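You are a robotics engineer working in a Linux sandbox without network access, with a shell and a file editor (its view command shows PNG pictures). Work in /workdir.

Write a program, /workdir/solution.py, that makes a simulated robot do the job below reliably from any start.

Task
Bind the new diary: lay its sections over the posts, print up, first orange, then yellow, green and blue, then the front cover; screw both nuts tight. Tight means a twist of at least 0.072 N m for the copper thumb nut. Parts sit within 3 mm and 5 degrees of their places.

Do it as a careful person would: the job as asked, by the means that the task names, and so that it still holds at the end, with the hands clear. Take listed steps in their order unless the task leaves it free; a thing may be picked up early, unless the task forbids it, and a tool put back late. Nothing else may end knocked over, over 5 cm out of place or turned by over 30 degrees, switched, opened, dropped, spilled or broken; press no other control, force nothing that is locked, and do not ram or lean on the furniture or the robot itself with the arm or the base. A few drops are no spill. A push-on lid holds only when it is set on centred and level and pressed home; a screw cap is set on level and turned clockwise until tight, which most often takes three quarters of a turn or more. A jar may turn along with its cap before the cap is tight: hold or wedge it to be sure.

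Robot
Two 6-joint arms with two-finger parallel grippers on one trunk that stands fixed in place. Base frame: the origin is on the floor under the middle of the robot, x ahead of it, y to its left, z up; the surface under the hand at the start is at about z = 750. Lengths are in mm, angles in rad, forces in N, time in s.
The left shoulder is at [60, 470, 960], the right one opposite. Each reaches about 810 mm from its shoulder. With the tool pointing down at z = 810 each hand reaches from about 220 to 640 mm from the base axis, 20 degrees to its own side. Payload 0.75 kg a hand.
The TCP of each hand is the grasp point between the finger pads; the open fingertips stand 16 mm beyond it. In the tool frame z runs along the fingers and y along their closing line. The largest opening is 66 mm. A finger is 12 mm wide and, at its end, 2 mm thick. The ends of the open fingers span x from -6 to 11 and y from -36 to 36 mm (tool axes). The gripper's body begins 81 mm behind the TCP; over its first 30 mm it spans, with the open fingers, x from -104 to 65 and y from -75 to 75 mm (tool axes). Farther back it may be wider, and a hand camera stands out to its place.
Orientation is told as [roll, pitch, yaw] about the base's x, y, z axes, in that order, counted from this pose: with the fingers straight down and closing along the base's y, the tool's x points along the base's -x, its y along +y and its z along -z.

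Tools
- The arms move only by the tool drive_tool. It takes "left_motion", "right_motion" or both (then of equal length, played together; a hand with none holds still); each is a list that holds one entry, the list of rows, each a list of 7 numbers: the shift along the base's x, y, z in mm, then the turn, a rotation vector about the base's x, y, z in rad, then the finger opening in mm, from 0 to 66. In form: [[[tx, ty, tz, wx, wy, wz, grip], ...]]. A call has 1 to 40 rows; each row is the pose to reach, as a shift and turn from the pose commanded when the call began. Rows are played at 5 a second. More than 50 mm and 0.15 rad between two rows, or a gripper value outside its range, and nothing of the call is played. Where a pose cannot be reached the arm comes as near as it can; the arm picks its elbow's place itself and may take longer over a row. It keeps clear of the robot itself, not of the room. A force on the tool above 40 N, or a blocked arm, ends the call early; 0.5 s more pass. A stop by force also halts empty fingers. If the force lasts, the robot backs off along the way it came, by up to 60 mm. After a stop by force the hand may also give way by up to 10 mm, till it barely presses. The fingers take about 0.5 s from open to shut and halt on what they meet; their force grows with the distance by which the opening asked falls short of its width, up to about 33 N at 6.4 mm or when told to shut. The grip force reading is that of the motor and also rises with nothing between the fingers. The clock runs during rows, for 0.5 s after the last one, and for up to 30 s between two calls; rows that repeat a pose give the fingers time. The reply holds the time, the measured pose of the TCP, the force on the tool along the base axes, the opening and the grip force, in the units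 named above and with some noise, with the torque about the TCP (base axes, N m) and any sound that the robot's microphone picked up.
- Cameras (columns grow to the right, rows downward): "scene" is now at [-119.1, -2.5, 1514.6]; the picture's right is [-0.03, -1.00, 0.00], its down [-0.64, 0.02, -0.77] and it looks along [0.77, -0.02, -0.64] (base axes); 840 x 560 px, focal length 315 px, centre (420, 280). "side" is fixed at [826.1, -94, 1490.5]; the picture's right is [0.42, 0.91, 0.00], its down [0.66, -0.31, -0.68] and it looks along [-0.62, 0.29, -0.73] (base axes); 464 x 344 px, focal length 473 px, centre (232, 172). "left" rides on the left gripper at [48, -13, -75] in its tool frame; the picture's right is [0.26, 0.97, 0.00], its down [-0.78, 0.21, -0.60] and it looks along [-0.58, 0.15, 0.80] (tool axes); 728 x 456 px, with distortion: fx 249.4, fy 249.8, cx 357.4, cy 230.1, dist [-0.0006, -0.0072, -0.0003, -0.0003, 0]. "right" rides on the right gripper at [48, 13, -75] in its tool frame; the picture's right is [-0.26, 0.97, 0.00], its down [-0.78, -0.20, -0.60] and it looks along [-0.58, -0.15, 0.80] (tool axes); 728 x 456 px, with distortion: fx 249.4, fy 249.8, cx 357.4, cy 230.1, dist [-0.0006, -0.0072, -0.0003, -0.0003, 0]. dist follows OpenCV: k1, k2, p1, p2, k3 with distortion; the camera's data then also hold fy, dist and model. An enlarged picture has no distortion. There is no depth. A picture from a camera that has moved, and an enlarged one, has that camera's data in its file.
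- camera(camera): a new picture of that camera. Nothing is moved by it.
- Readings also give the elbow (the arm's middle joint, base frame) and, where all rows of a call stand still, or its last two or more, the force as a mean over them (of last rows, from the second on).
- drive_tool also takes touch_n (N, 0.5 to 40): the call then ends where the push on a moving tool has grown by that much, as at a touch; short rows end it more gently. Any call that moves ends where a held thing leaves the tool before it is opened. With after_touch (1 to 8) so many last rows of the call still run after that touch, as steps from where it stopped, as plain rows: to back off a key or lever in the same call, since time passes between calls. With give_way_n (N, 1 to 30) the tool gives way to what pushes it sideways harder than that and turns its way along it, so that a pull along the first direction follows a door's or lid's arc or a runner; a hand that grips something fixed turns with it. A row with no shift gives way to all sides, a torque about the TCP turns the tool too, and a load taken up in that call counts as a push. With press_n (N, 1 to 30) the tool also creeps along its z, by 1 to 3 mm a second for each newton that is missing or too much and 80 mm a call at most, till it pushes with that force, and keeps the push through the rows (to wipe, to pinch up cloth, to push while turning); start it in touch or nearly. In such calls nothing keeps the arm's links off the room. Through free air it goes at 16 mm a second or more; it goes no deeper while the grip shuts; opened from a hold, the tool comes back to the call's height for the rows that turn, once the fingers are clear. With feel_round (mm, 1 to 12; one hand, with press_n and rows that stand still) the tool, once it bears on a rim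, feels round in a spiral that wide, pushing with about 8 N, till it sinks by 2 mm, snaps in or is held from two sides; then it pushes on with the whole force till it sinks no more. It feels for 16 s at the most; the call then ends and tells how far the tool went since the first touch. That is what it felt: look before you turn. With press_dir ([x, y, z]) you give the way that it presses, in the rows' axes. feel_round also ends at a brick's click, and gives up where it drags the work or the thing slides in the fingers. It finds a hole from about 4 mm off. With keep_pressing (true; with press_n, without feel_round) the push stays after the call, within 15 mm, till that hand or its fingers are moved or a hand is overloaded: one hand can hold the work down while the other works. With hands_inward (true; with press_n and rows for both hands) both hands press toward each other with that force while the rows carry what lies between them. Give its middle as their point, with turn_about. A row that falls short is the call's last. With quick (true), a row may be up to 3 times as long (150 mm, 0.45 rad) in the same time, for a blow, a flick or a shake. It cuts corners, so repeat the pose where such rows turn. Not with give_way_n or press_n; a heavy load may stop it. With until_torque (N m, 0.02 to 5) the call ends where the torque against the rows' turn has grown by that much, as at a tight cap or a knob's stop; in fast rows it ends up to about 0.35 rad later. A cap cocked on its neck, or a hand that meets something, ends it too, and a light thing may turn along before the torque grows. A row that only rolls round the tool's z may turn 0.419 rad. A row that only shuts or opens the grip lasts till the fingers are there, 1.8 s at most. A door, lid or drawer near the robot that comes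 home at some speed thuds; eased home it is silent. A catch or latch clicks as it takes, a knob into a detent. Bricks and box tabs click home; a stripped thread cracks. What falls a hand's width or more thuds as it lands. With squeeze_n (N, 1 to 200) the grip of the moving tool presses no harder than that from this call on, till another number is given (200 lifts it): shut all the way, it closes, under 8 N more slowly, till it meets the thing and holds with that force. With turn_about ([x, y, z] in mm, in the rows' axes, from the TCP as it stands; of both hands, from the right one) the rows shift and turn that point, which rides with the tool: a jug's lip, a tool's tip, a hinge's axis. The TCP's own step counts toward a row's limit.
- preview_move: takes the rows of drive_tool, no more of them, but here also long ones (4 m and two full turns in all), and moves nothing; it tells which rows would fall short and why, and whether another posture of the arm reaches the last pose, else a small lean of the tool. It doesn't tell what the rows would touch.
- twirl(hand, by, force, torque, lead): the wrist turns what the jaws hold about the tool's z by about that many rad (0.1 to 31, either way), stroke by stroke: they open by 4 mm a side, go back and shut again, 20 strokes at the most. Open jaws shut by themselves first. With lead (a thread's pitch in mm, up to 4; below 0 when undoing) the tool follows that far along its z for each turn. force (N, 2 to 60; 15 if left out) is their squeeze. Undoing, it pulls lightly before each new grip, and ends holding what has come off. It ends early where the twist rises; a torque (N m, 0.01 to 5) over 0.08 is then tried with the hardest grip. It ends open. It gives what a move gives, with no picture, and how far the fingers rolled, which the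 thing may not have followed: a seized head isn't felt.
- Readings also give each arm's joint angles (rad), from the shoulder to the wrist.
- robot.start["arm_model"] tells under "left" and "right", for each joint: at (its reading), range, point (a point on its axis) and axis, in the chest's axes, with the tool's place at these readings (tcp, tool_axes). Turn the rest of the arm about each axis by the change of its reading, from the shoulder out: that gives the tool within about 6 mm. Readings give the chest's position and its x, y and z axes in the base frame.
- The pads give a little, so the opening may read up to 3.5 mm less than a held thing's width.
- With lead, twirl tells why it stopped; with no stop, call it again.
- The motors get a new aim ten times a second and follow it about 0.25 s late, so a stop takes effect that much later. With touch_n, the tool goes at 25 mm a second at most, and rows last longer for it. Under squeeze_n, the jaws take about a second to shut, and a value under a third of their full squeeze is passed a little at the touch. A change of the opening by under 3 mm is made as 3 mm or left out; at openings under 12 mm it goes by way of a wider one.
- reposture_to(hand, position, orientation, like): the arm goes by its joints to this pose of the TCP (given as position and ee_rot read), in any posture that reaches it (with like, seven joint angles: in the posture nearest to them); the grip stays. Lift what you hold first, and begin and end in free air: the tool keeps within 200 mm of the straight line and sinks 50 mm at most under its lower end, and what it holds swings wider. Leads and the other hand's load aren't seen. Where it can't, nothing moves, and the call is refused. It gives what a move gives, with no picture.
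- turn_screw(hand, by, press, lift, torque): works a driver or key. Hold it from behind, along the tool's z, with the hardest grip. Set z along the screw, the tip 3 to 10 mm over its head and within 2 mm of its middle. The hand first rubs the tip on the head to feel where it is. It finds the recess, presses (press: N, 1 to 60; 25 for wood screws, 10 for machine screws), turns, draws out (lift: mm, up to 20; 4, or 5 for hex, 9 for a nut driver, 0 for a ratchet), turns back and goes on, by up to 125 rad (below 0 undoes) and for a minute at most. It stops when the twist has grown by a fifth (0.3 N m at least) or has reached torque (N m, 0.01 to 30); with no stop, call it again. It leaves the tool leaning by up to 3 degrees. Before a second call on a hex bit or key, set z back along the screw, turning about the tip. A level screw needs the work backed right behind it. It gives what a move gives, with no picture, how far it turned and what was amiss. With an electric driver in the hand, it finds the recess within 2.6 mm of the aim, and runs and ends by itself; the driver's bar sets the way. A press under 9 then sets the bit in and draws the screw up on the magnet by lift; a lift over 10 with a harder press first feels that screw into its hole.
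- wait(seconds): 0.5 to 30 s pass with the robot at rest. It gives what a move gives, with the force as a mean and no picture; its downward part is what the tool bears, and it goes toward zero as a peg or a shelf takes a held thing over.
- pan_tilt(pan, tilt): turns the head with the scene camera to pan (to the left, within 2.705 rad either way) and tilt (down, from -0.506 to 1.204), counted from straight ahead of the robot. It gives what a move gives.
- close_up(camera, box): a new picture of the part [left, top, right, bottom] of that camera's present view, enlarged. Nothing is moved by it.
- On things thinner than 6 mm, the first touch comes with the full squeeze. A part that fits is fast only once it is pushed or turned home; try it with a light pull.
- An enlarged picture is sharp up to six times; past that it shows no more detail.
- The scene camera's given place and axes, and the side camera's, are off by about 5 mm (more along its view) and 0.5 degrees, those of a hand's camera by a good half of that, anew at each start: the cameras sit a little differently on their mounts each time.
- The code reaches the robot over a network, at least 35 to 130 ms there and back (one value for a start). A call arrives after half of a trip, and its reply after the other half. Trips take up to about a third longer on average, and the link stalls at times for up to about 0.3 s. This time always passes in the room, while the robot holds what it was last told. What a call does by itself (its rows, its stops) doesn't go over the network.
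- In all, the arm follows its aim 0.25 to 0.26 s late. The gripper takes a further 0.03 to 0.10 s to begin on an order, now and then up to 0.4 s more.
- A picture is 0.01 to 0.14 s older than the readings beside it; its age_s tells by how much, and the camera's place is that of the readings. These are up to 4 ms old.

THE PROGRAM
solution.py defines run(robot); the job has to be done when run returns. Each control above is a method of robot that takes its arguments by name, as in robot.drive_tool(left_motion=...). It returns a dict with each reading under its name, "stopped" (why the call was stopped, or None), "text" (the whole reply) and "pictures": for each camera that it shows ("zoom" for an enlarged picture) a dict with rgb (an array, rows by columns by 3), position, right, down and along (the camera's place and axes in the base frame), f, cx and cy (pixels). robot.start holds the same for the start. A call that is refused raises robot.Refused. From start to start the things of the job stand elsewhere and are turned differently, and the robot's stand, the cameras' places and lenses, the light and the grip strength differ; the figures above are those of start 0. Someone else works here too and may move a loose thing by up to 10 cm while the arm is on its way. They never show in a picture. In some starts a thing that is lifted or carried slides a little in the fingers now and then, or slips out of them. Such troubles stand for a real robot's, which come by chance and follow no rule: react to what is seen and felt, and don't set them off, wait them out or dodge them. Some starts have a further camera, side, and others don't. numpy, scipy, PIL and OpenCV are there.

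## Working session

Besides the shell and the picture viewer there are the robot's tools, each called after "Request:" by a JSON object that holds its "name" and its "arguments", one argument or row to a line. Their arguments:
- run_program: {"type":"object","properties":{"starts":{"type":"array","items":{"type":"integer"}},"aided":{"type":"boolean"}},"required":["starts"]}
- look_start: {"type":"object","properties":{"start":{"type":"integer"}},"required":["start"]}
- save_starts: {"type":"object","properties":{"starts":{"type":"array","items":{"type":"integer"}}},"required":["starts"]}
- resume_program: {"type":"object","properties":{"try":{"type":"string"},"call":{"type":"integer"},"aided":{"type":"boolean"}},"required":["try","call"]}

Start 0 reads:
time_s: 0.0
left_position: [359.8, 273.9, 1039.0]
left_ee_rot: [0.01, 0.016, -0.002]
left_wrist_force: [0.4, 0.2, 0.2]
left_torque: [0.0, 0.01, 0.01]
left_finger_gap: 65.9
left_gripper_force: 0.1
left_joint angles: [0.579, 0.01, 0.0, 1.628, 0.0, 1.522, 0.576]
left_elbow: [113.1, 435.9, 1259.0]
right_position: [344.6, -71.4, 1002.3]
right_ee_rot: [-0.019, 0.014, 0.005]
right_wrist_force: [-0.8, -0.1, 0.1]
right_torque: [-0.02, -0.01, 0.01]
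right_finger_gap: 65.9
right_gripper_force: 0.0
right_joint angles: [0.951, 0.496, 0.0, 1.054, 0.002, 1.616, 0.944]
right_elbow: [172.9, -311.0, 1196.0]
chest position: [0.0, -0.1, 960.1]
chest axes: [[1.0, 0.0, 0.0], [0.0, 1.0, 0.0], [0.0, 0.0, 1.0]]
head pan, tilt: [-0.028, 0.691]
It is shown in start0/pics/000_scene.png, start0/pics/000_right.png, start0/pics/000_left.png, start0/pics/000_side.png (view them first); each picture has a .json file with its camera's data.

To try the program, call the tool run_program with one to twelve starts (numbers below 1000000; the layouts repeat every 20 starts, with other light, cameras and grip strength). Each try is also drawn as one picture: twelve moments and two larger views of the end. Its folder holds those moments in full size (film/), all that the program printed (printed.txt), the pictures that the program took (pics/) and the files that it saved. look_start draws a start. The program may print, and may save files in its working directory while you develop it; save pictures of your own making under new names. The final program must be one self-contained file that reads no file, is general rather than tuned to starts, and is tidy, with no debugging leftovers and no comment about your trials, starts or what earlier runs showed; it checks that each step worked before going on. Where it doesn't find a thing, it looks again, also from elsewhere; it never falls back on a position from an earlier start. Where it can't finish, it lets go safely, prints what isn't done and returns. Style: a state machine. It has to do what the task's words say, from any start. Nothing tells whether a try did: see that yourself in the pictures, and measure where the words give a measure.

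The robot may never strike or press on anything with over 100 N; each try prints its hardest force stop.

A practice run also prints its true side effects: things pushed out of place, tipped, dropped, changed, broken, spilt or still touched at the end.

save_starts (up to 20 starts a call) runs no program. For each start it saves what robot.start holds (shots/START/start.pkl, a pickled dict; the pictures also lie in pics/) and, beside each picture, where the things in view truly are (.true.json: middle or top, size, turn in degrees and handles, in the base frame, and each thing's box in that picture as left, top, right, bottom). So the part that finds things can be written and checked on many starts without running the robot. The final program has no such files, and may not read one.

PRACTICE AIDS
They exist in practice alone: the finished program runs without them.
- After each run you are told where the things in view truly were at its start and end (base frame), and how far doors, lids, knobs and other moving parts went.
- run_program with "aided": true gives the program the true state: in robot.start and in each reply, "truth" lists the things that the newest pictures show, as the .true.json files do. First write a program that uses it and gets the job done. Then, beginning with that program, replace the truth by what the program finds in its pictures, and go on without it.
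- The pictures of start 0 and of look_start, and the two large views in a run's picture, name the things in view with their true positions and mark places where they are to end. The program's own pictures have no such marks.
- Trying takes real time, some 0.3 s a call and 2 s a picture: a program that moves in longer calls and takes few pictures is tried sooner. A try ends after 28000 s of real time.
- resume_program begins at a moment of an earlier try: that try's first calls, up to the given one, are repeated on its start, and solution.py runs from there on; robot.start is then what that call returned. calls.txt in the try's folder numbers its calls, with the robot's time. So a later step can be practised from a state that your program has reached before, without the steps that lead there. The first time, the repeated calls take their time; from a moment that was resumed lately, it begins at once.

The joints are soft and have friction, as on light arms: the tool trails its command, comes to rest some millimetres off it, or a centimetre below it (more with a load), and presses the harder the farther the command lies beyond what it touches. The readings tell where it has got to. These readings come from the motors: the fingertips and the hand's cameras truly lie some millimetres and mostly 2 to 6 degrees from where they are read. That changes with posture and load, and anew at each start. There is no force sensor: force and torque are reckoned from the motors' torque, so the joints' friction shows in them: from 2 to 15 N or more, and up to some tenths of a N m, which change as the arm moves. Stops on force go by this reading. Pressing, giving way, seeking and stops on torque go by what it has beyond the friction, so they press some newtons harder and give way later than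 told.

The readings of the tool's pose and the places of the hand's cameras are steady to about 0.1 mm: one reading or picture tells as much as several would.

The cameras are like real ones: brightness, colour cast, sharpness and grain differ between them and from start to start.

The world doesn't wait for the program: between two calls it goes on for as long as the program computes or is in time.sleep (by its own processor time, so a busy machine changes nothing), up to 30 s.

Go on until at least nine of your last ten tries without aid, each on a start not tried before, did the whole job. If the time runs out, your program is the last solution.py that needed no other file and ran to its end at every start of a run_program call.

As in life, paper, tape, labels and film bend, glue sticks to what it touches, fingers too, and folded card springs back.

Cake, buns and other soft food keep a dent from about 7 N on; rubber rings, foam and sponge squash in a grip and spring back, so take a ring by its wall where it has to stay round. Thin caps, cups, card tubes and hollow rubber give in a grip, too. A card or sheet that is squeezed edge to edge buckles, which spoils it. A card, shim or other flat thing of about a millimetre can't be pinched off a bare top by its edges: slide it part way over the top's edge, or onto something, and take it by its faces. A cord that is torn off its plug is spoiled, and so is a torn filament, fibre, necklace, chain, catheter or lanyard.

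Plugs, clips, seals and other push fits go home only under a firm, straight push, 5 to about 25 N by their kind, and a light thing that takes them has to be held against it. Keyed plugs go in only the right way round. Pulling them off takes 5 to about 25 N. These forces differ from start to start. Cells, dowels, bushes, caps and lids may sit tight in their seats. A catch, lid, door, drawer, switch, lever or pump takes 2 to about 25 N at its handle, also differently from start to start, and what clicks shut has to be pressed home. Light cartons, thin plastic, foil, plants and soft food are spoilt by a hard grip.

```bash
cd /workdir; ls -laR . | head -50; cat start0/pics/*.json; nproc; free -g; python3 -V
```

```text
.:
total 16
drwxr-xr-x  4 agent agent 4096 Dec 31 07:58 .
drwxr-xr-x 22 root  root  4096 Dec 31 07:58 ..
drwxr-xr-x  2 agent agent 4096 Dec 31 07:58 pics
drwxr-xr-x  3 agent agent 4096 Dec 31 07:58 start0

./pics:
total 8
drwxr-xr-x 2 agent agent 4096 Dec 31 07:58 .
drwxr-xr-x 4 agent agent 4096 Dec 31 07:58 ..

./start0:
total 12
drwxr-xr-x 3 agent agent 4096 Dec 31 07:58 .
drwxr-xr-x 4 agent agent 4096 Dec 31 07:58 ..
drwxr-xr-x 2 agent agent 4096 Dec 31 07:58 pics

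./start0/pics:
total 1760
drwxr-xr-x 2 agent agent   4096 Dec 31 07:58 .
drwxr-xr-x 3 agent agent   4096 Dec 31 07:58 ..
-rw-r--r-- 1 agent agent    274 Jan  1  1970 000_left.json
-rw-r--r-- 1 agent agent 430323 Jan  1  1970 000_left.png
-rw-r--r-- 1 agent agent    278 Jan  1  1970 000_right.json
-rw-r--r-- 1 agent agent 513484 Jan  1  1970 000_right.png
-rw-r--r-- 1 agent agent    193 Jan  1  1970 000_scene.json
-rw-r--r-- 1 agent agent 553326 Jan  1  1970 000_scene.png
-rw-r--r-- 1 agent agent    195 Jan  1  1970 000_side.json
-rw-r--r-- 1 agent agent 266771 Jan  1  1970 000_side.png
{"position": [312.5, 260.3, 1114.4], "right": [-0.2534, 0.9672, 0.0147], "down": [0.7864, 0.197, 0.5855], "along": [0.5634, 0.16, -0.8105], "f": 249.4, "cx": 357.4, "cy": 230.1, "fy": 249.8, "dist": [-0.0006, -0.0072, -0.0003, -0.0003, 0], "model": "radial", "age_s": 0.039}{"position": [296.9, -57.1, 1077.0], "right": [0.2509, 0.9678, -0.0225], "down": [0.7862, -0.1901, 0.588], "along": [0.5647, -0.1653, -0.8085], "f": 249.4, "cx": 357.4, "cy": 230.1, "fy": 249.8, "dist": [-0.0006, -0.0072, -0.0003, -0.0003, 0], "model": "radial", "age_s": 0.042}{"position": [-119.1, -2.5, 1514.6], "right": [-0.0283, -0.9996, 0.0], "down": [-0.6378, 0.018, -0.77], "along": [0.7697, -0.0218, -0.6381], "f": 314.9, "cx": 420.0, "cy": 280.0, "age_s": 0.05}{"position": [826.1, -94.0, 1490.5], "right": [0.4247, 0.9053, 0.0], "down": [0.6628, -0.3109, -0.6812], "along": [-0.6167, 0.2893, -0.7321], "f": 472.6, "cx": 232.0, "cy": 172.0, "age_s": 0.065}2
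               total        used        free      shared  buff/cache   available
Mem:               3           0           3           0           0           3
Swap:              0           0           0
Python 3.13.15
```

View /workdir/start0/pics/000_scene.png

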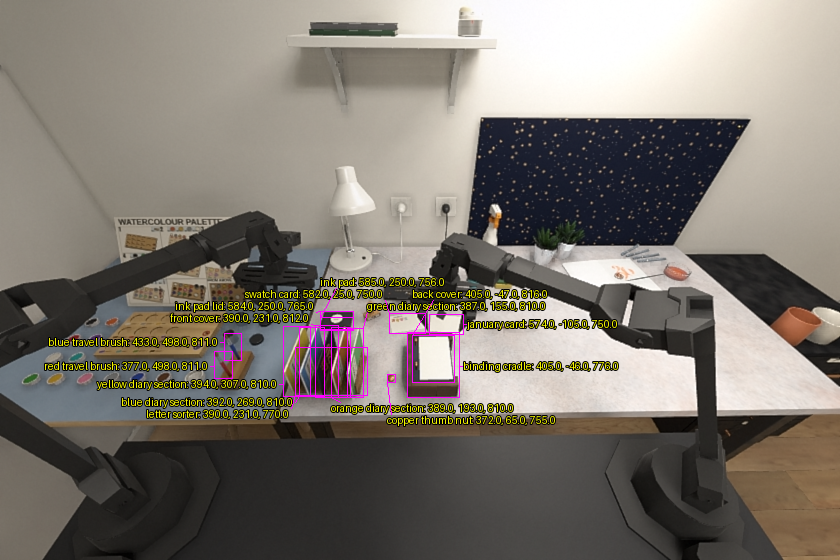

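View /workdir/start0/pics/000_right.png

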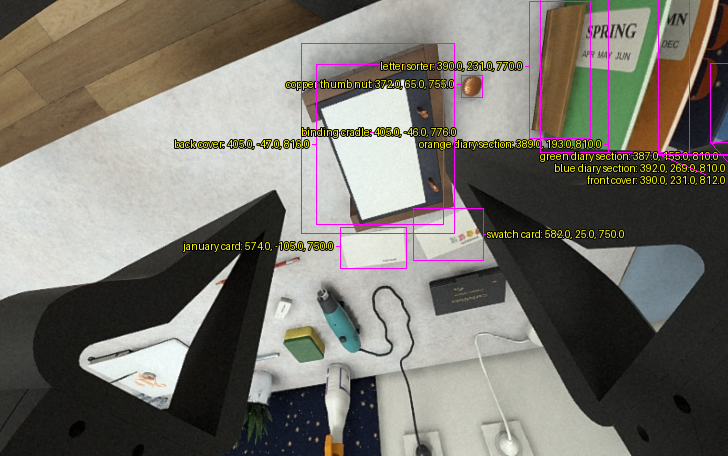

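View /workdir/start0/pics/000_left.png

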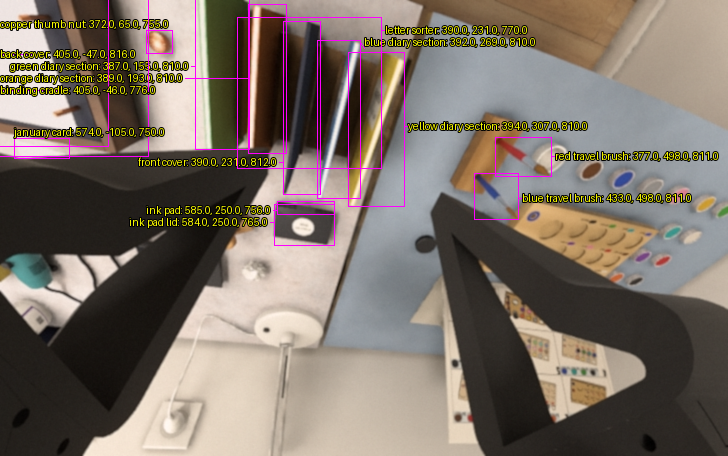

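View /workdir/start0/pics/000_side.png

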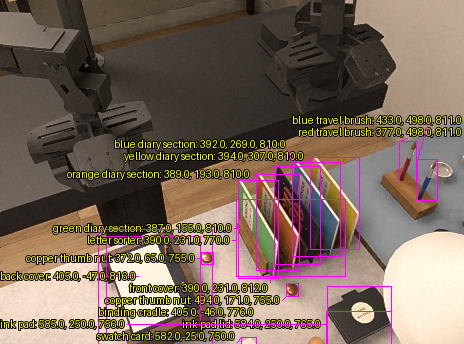

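Request:
{"name": "save_starts", "arguments": {
  "starts": [0,1,2,3,4,5,6,7,8,9,10,11,12,13,14,15,16,17,18,19]
}}

```text
shots/0: start.pkl, pics/000_scene.true.json, pics/000_right.true.json, pics/000_left.true.json, pics/000_side.true.json
shots/1: start.pkl, pics/000_scene.true.json, pics/000_right.true.json, pics/000_left.true.json, pics/000_side.true.json
shots/2: start.pkl, pics/000_scene.true.json, pics/000_right.true.json, pics/000_left.true.json, pics/000_side.true.json
shots/3: start.pkl, pics/000_scene.true.json, pics/000_right.true.json, pics/000_left.true.json, pics/000_side.true.json
shots/4: start.pkl, pics/000_scene.true.json, pics/000_right.true.json, pics/000_left.true.json, pics/000_side.true.json
shots/5: start.pkl, pics/000_scene.true.json, pics/000_right.true.json, pics/000_left.true.json, pics/000_side.true.json
shots/6: start.pkl, pics/000_scene.true.json, pics/000_right.true.json, pics/000_left.true.json, pics/000_side.true.json
shots/7: start.pkl, pics/000_scene.true.json, pics/000_right.true.json, pics/000_left.true.json, pics/000_side.true.json
shots/8: start.pkl, pics/000_scene.true.json, pics/000_right.true.json, pics/000_left.true.json, pics/000_side.true.json
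shots/9: start.pkl, pics/000_scene.true.json, pics/000_right.true.json, pics/000_left.true.json, pics/000_side.true.json
shots/10: start.pkl, pics/000_scene.true.json, pics/000_right.true.json, pics/000_left.true.json, pics/000_side.true.json
shots/11: start.pkl, pics/000_scene.true.json, pics/000_right.true.json, pics/000_left.true.json, pics/000_side.true.json
shots/12: start.pkl, pics/000_scene.true.json, pics/000_right.true.json, pics/000_left.true.json, pics/000_side.true.json
shots/13: start.pkl, pics/000_scene.true.json, pics/000_right.true.json, pics/000_left.true.json, pics/000_side.true.json
shots/14: start.pkl, pics/000_scene.true.json, pics/000_right.true.json, pics/000_left.true.json, pics/000_side.true.json
shots/15: start.pkl, pics/000_scene.true.json, pics/000_right.true.json, pics/000_left.true.json, pics/000_side.true.json
shots/16: start.pkl, pics/000_scene.true.json, pics/000_right.true.json, pics/000_left.true.json, pics/000_side.true.json
shots/17: start.pkl, pics/000_scene.true.json, pics/000_right.true.json, pics/000_left.true.json, pics/000_side.true.json
shots/18: start.pkl, pics/000_scene.true.json, pics/000_right.true.json, pics/000_left.true.json, pics/000_side.true.json
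shots/19: start.pkl, pics/000_scene.true.json, pics/000_right.true.json, pics/000_left.true.json, pics/000_side.true.json
```

```bash
cd /workdir; ls shots/0 shots/0/pics; cat shots/0/pics/000_scene.true.json; echo; python3 -c "
import pickle
d=pickle.load(open('shots/0/start.pkl','rb'))
for k,v in d.items():
    if k=='pictures':
        for c,p in v.items(): print(c,{a:(b if a!='rgb' else b.shape) for a,b in p.items()})
    else: print(k,':',v)
"; pip list 2>/dev/null
```

```text
shots/0:
pics
start.pkl

shots/0/pics:
000_left.json
000_left.png
000_left.true.json
000_right.json
000_right.png
000_right.true.json
000_scene.json
000_scene.png
000_scene.true.json
000_side.json
000_side.png
000_side.true.json
{"time_s": 0.0, "things": [{"name": "orange diary section", "centre": [389.0, 193.0, 810.0], "size": [105.0, 148.0, 5.0], "yaw": -93.0, "tilt": 90, "foot_top_z": [758.0, 863.0], "box": [331, 327, 350, 397]}, {"name": "yellow diary section", "centre": [394.0, 307.0, 810.0], "size": [105.0, 148.0, 5.0], "yaw": -93.0, "tilt": 90, "foot_top_z": [758.0, 863.0], "box": [283, 326, 310, 396]}, {"name": "green diary section", "centre": [387.0, 155.0, 810.0], "size": [105.0, 148.0, 5.0], "yaw": -93.0, "tilt": 90, "foot_top_z": [758.0, 863.0], "box": [347, 328, 363, 397]}, {"name": "blue diary section", "centre": [392.0, 269.0, 810.0], "size": [105.0, 148.0, 5.0], "yaw": -93.0, "tilt": 90, "foot_top_z": [758.0, 863.0], "box": [299, 327, 324, 396]}, {"name": "front cover", "centre": [390.0, 231.0, 812.0], "size": [109.0, 152.0, 3.0], "yaw": 87.0, "tilt": 90, "foot_top_z": [758.0, 867.0], "box": [315, 325, 338, 397]}, {"name": "copper thumb nut", "centre": [494.0, 171.0, 755.0], "size": [20.0, 20.0, 11.0], "yaw": -21.0, "tilt": 0, "foot_top_z": [750.0, 761.0]}, {"name": "copper thumb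 nut", "centre": [372.0, 65.0, 755.0], "size": [20.0, 20.0, 11.0], "yaw": -143.0, "tilt": 0, "foot_top_z": [750.0, 761.0], "box": [387, 374, 395, 382]}, {"name": "back cover", "centre": [405.0, -47.0, 816.0], "size": [109.0, 152.0, 32.0], "yaw": -90.0, "tilt": 0, "foot_top_z": [800.0, 832.0], "box": [412, 335, 454, 382]}, {"name": "binding cradle", "centre": [405.0, -46.0, 776.0], "size": [132.0, 177.0, 53.0], "yaw": -90.0, "tilt": 0, "foot_top_z": [750.0, 803.0], "box": [407, 332, 459, 397]}, {"name": "letter sorter", "centre": [390.0, 231.0, 770.0], "size": [180.0, 120.0, 40.0], "yaw": -93.0, "tilt": 0, "foot_top_z": [750.0, 790.0], "box": [295, 347, 367, 395]}, {"name": "red travel brush", "centre": [377.0, 498.0, 811.0], "size": [10.0, 10.0, 130.0], "yaw": -90.0, "tilt": 0, "foot_top_z": [746.0, 876.0], "box": [214, 351, 232, 378]}, {"name": "blue travel brush", "centre": [433.0, 498.0, 811.0], "size": [10.0, 10.0, 130.0], "yaw": -90.0, "tilt": 0, "foot_top_z": [746.0, 876.0], "box": [224, 333, 241, 360]}, {"name": "january card", "centre": [574.0, -105.0, 750.0], "size": [105.0, 74.0, 1.0], "yaw": -98.0, "tilt": 0, "foot_top_z": [750.0, 751.0], "box": [429, 314, 463, 334]}, {"name": "ink pad lid", "centre": [584.0, 250.0, 765.0], "handles": [[546.0, 250.0, 766.0]], "moves": "turns", "axis": [0.0, 1.0, 0.0], "pivot": [618.0, 250.0, 759.0], "now": -0.0, "shut_open": [0.0, 175.0], "box": [320, 311, 353, 329]}, {"name": "swatch card", "centre": [582.0, 25.0, 750.0], "size": [105.0, 74.0, 1.0], "yaw": -79.0, "tilt": 0, "foot_top_z": [750.0, 751.0], "box": [389, 313, 425, 333]}, {"name": "ink pad", "centre": [585.0, 250.0, 756.0], "size": [96.0, 66.0, 13.0], "yaw": -90.0, "tilt": 0, "foot_top_z": [750.0, 763.0], "box": [320, 317, 353, 330]}]}
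stopped : None
text : time_s: 0.0
left_position: [359.8, 273.9, 1039.0]
left_ee_rot: [0.01, 0.016, -0.002]
left_wrist_force: [0.4, 0.2, 0.2]
left_torque: [0.0, 0.01, 0.01]
left_finger_gap: 65.9
left_gripper_force: 0.1
left_joint angles: [0.579, 0.01, 0.0, 1.628, 0.0, 1.522, 0.576]
left_elbow: [113.1, 435.9, 1259.0]
right_position: [344.6, -71.4, 1002.3]
right_ee_rot: [-0.019, 0.014, 0.005]
right_wrist_force: [-0.8, -0.1, 0.1]
right_torque: [-0.02, -0.01, 0.01]
right_finger_gap: 65.9
right_gripper_force: 0.0
right_joint angles: [0.951, 0.496, 0.0, 1.054, 0.002, 1.616, 0.944]
right_elbow: [172.9, -311.0, 1196.0]
chest position: [0.0, -0.1, 960.1]
chest axes: [[1.0, 0.0, 0.0], [0.0, 1.0, 0.0], [0.0, 0.0, 1.0]]
head pan, tilt: [-0.028, 0.691]
time_s : 0.0
left_position : [359.8, 273.9, 1039.0]
left_ee_rot : [0.01, 0.016, -0.002]
left_wrist_force : [0.4, 0.2, 0.2]
left_torque : [0.0, 0.01, 0.01]
left_finger_gap : 65.9
left_gripper_force : 0.1
left_joint angles : [0.579, 0.01, 0.0, 1.628, 0.0, 1.522, 0.576]
left_elbow : [113.1, 435.9, 1259.0]
right_position : [344.6, -71.4, 1002.3]
right_ee_rot : [-0.019, 0.014, 0.005]
right_wrist_force : [-0.8, -0.1, 0.1]
right_torque : [-0.02, -0.01, 0.01]
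right_finger_gap : 65.9
right_gripper_force : 0.0
right_joint angles : [0.951, 0.496, 0.0, 1.054, 0.002, 1.616, 0.944]
right_elbow : [172.9, -311.0, 1196.0]
chest position : [0.0, -0.1, 960.1]
chest axes : [[1.0, 0.0, 0.0], [0.0, 1.0, 0.0], [0.0, 0.0, 1.0]]
head pan, tilt : [-0.028, 0.691]
scene {'position': array([-119.1,   -2.5, 1514.6]), 'right': array([-0.0283, -0.9996,  0.    ]), 'down': array([-0.6378,  0.018 , -0.77  ]), 'along': array([ 0.7697, -0.0218, -0.6381]), 'f': 314.9, 'cx': 420.0, 'cy': 280.0, 'age_s': 0.05, 'rgb': (560, 840, 3)}
right {'position': array([ 296.9,  -57.1, 1077. ]), 'right': array([ 0.2509,  0.9678, -0.0225]), 'down': array([ 0.7862, -0.1901,  0.588 ]), 'along': array([ 0.5647, -0.1653, -0.8085]), 'f': 249.4, 'cx': 357.4, 'cy': 230.1, 'fy': 249.8, 'dist': array([-0.0006, -0.0072, -0.0003, -0.0003,  0.    ]), 'model': 'radial', 'age_s': 0.042, 'rgb': (456, 728, 3)}
left {'position': array([ 312.5,  260.3, 1114.4]), 'right': array([-0.2534,  0.9672,  0.0147]), 'down': array([0.7864, 0.197 , 0.5855]), 'along': array([ 0.5634,  0.16  , -0.8105]), 'f': 249.4, 'cx': 357.4, 'cy': 230.1, 'fy': 249.8, 'dist': array([-0.0006, -0.0072, -0.0003, -0.0003,  0.    ]), 'model': 'radial', 'age_s': 0.039, 'rgb': (456, 728, 3)}
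side {'position': array([ 826.1,  -94. , 1490.5]), 'right': array([0.4247, 0.9053, 0.    ]), 'down': array([ 0.6628, -0.3109, -0.6812]), 'along': array([-0.6167,  0.2893, -0.7321]), 'f': 472.6, 'cx': 232.0, 'cy': 172.0, 'age_s': 0.065, 'rgb': (344, 464, 3)}
arm_model : {'left': {'at': [0.5791, 0.01134, 0.0, 1.62804, 0.00017, 1.52228, 0.57683], 'range': [[-3.05433, 3.05433], [-1.81514, 1.22173], [0.0, 0.0], [0.03491, 3.10669], [-3.05433, 3.05433], [-1.8326, 2.19911], [-3.05433, 3.05433]], 'point': [[60.0, 470.0, -48.0], [60.0, 470.0, 0.0], [60.0, 470.0, 0.0], [112.7, 435.6, 299.3], [279.7, 326.3, 285.6], [363.2, 271.7, 278.8], [361.4, 272.9, 174.0]], 'axis': [[0.0, 0.0, -1.0], [0.5473, 0.8369, 0.0], [0.0, 0.0, 0.0], [0.5473, 0.8369, 0.0], [-0.8349, 0.5461, 0.0685], [0.5473, 0.8369, -0.0001], [0.0169, -0.0109, 0.9998]], 'slides': [False, False, False, False, False, False, False], 'tcp': [359.9, 273.9, 79.1], 'tool_axes': [[-0.9999, 0.0015, 0.0161], [0.0017, 0.9999, 0.0109], [-0.0161, 0.0109, -0.9998]]}, 'right': {'at': [0.95051, 0.49515, 0.0, 1.0547, 0.0014, 1.61635, 0.9437], 'range': [[-3.05433, 3.05433], [-1.81514, 1.22173], [0.0, 0.0], [0.03491, 3.10669], [-3.05433, 3.05433], [-1.8326, 2.19911], [-3.05433, 3.05433]], 'point': [[60.0, -470.0, -48.1], [60.0, -470.0, 0.0], [60.0, -470.0, 0.0], [173.3, -311.4, 235.7], [289.5, -148.7, 239.9], [347.7, -67.3, 242.0], [346.0, -69.3, 137.3]], 'axis': [[0.0, 0.0, 1.0], [-0.8137, 0.5813, 0.0], [0.0, 0.0, 0.0], [-0.8137, 0.5813, 0.0], [0.5812, 0.8135, 0.021], [-0.8137, 0.5813, 0.0014], [-0.0154, -0.0192, -0.9997]], 'slides': [False, False, False, False, False, False, False], 'tcp': [344.6, -71.2, 42.3], 'tool_axes': [[-0.9999, -0.0058, 0.0148], [-0.0061, 0.9998, -0.0191], [-0.0146, -0.0192, -0.9997]]}}
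```

Request:
{"name": "look_start", "arguments": {
  "start": 1
}}

```text
time_s: 0.0
left_position: [341.8, 88.5, 1003.4]
left_ee_rot: [0.016, 0.012, -0.007]
left_wrist_force: [-0.2, -0.2, 0.4]
left_torque: [0.01, -0.03, 0.01]
left_finger_gap: 65.9
left_gripper_force: 0.0
left_joint angles: [0.934, 0.428, 0.0, 1.162, 0.002, 1.574, 0.925]
left_elbow: [165.9, 326.1, 1208.2]
right_position: [349.6, -229.0, 1071.7]
right_ee_rot: [-0.014, 0.016, 0.004]
right_wrist_force: [0.5, -0.1, -1.0]
right_torque: [0.0, -0.02, 0.01]
right_finger_gap: 65.9
right_gripper_force: 0.0
right_joint angles: [0.695, 0.073, 0.0, 1.443, 0.0, 1.648, 0.689]
right_elbow: [122.1, -418.0, 1255.0]
chest position: [0.0, -0.0, 960.1]
chest axes: [[1.0, 0.0, 0.0], [0.0, 1.0, 0.0], [0.0, 0.0, 1.0]]
head pan, tilt: [-0.267, 1.091]
pictures: runs/002_start1/pics/000_scene.png, runs/002_start1/pics/000_right.png, runs/002_start1/pics/000_left.png, runs/002_start1/pics/000_side.png
```

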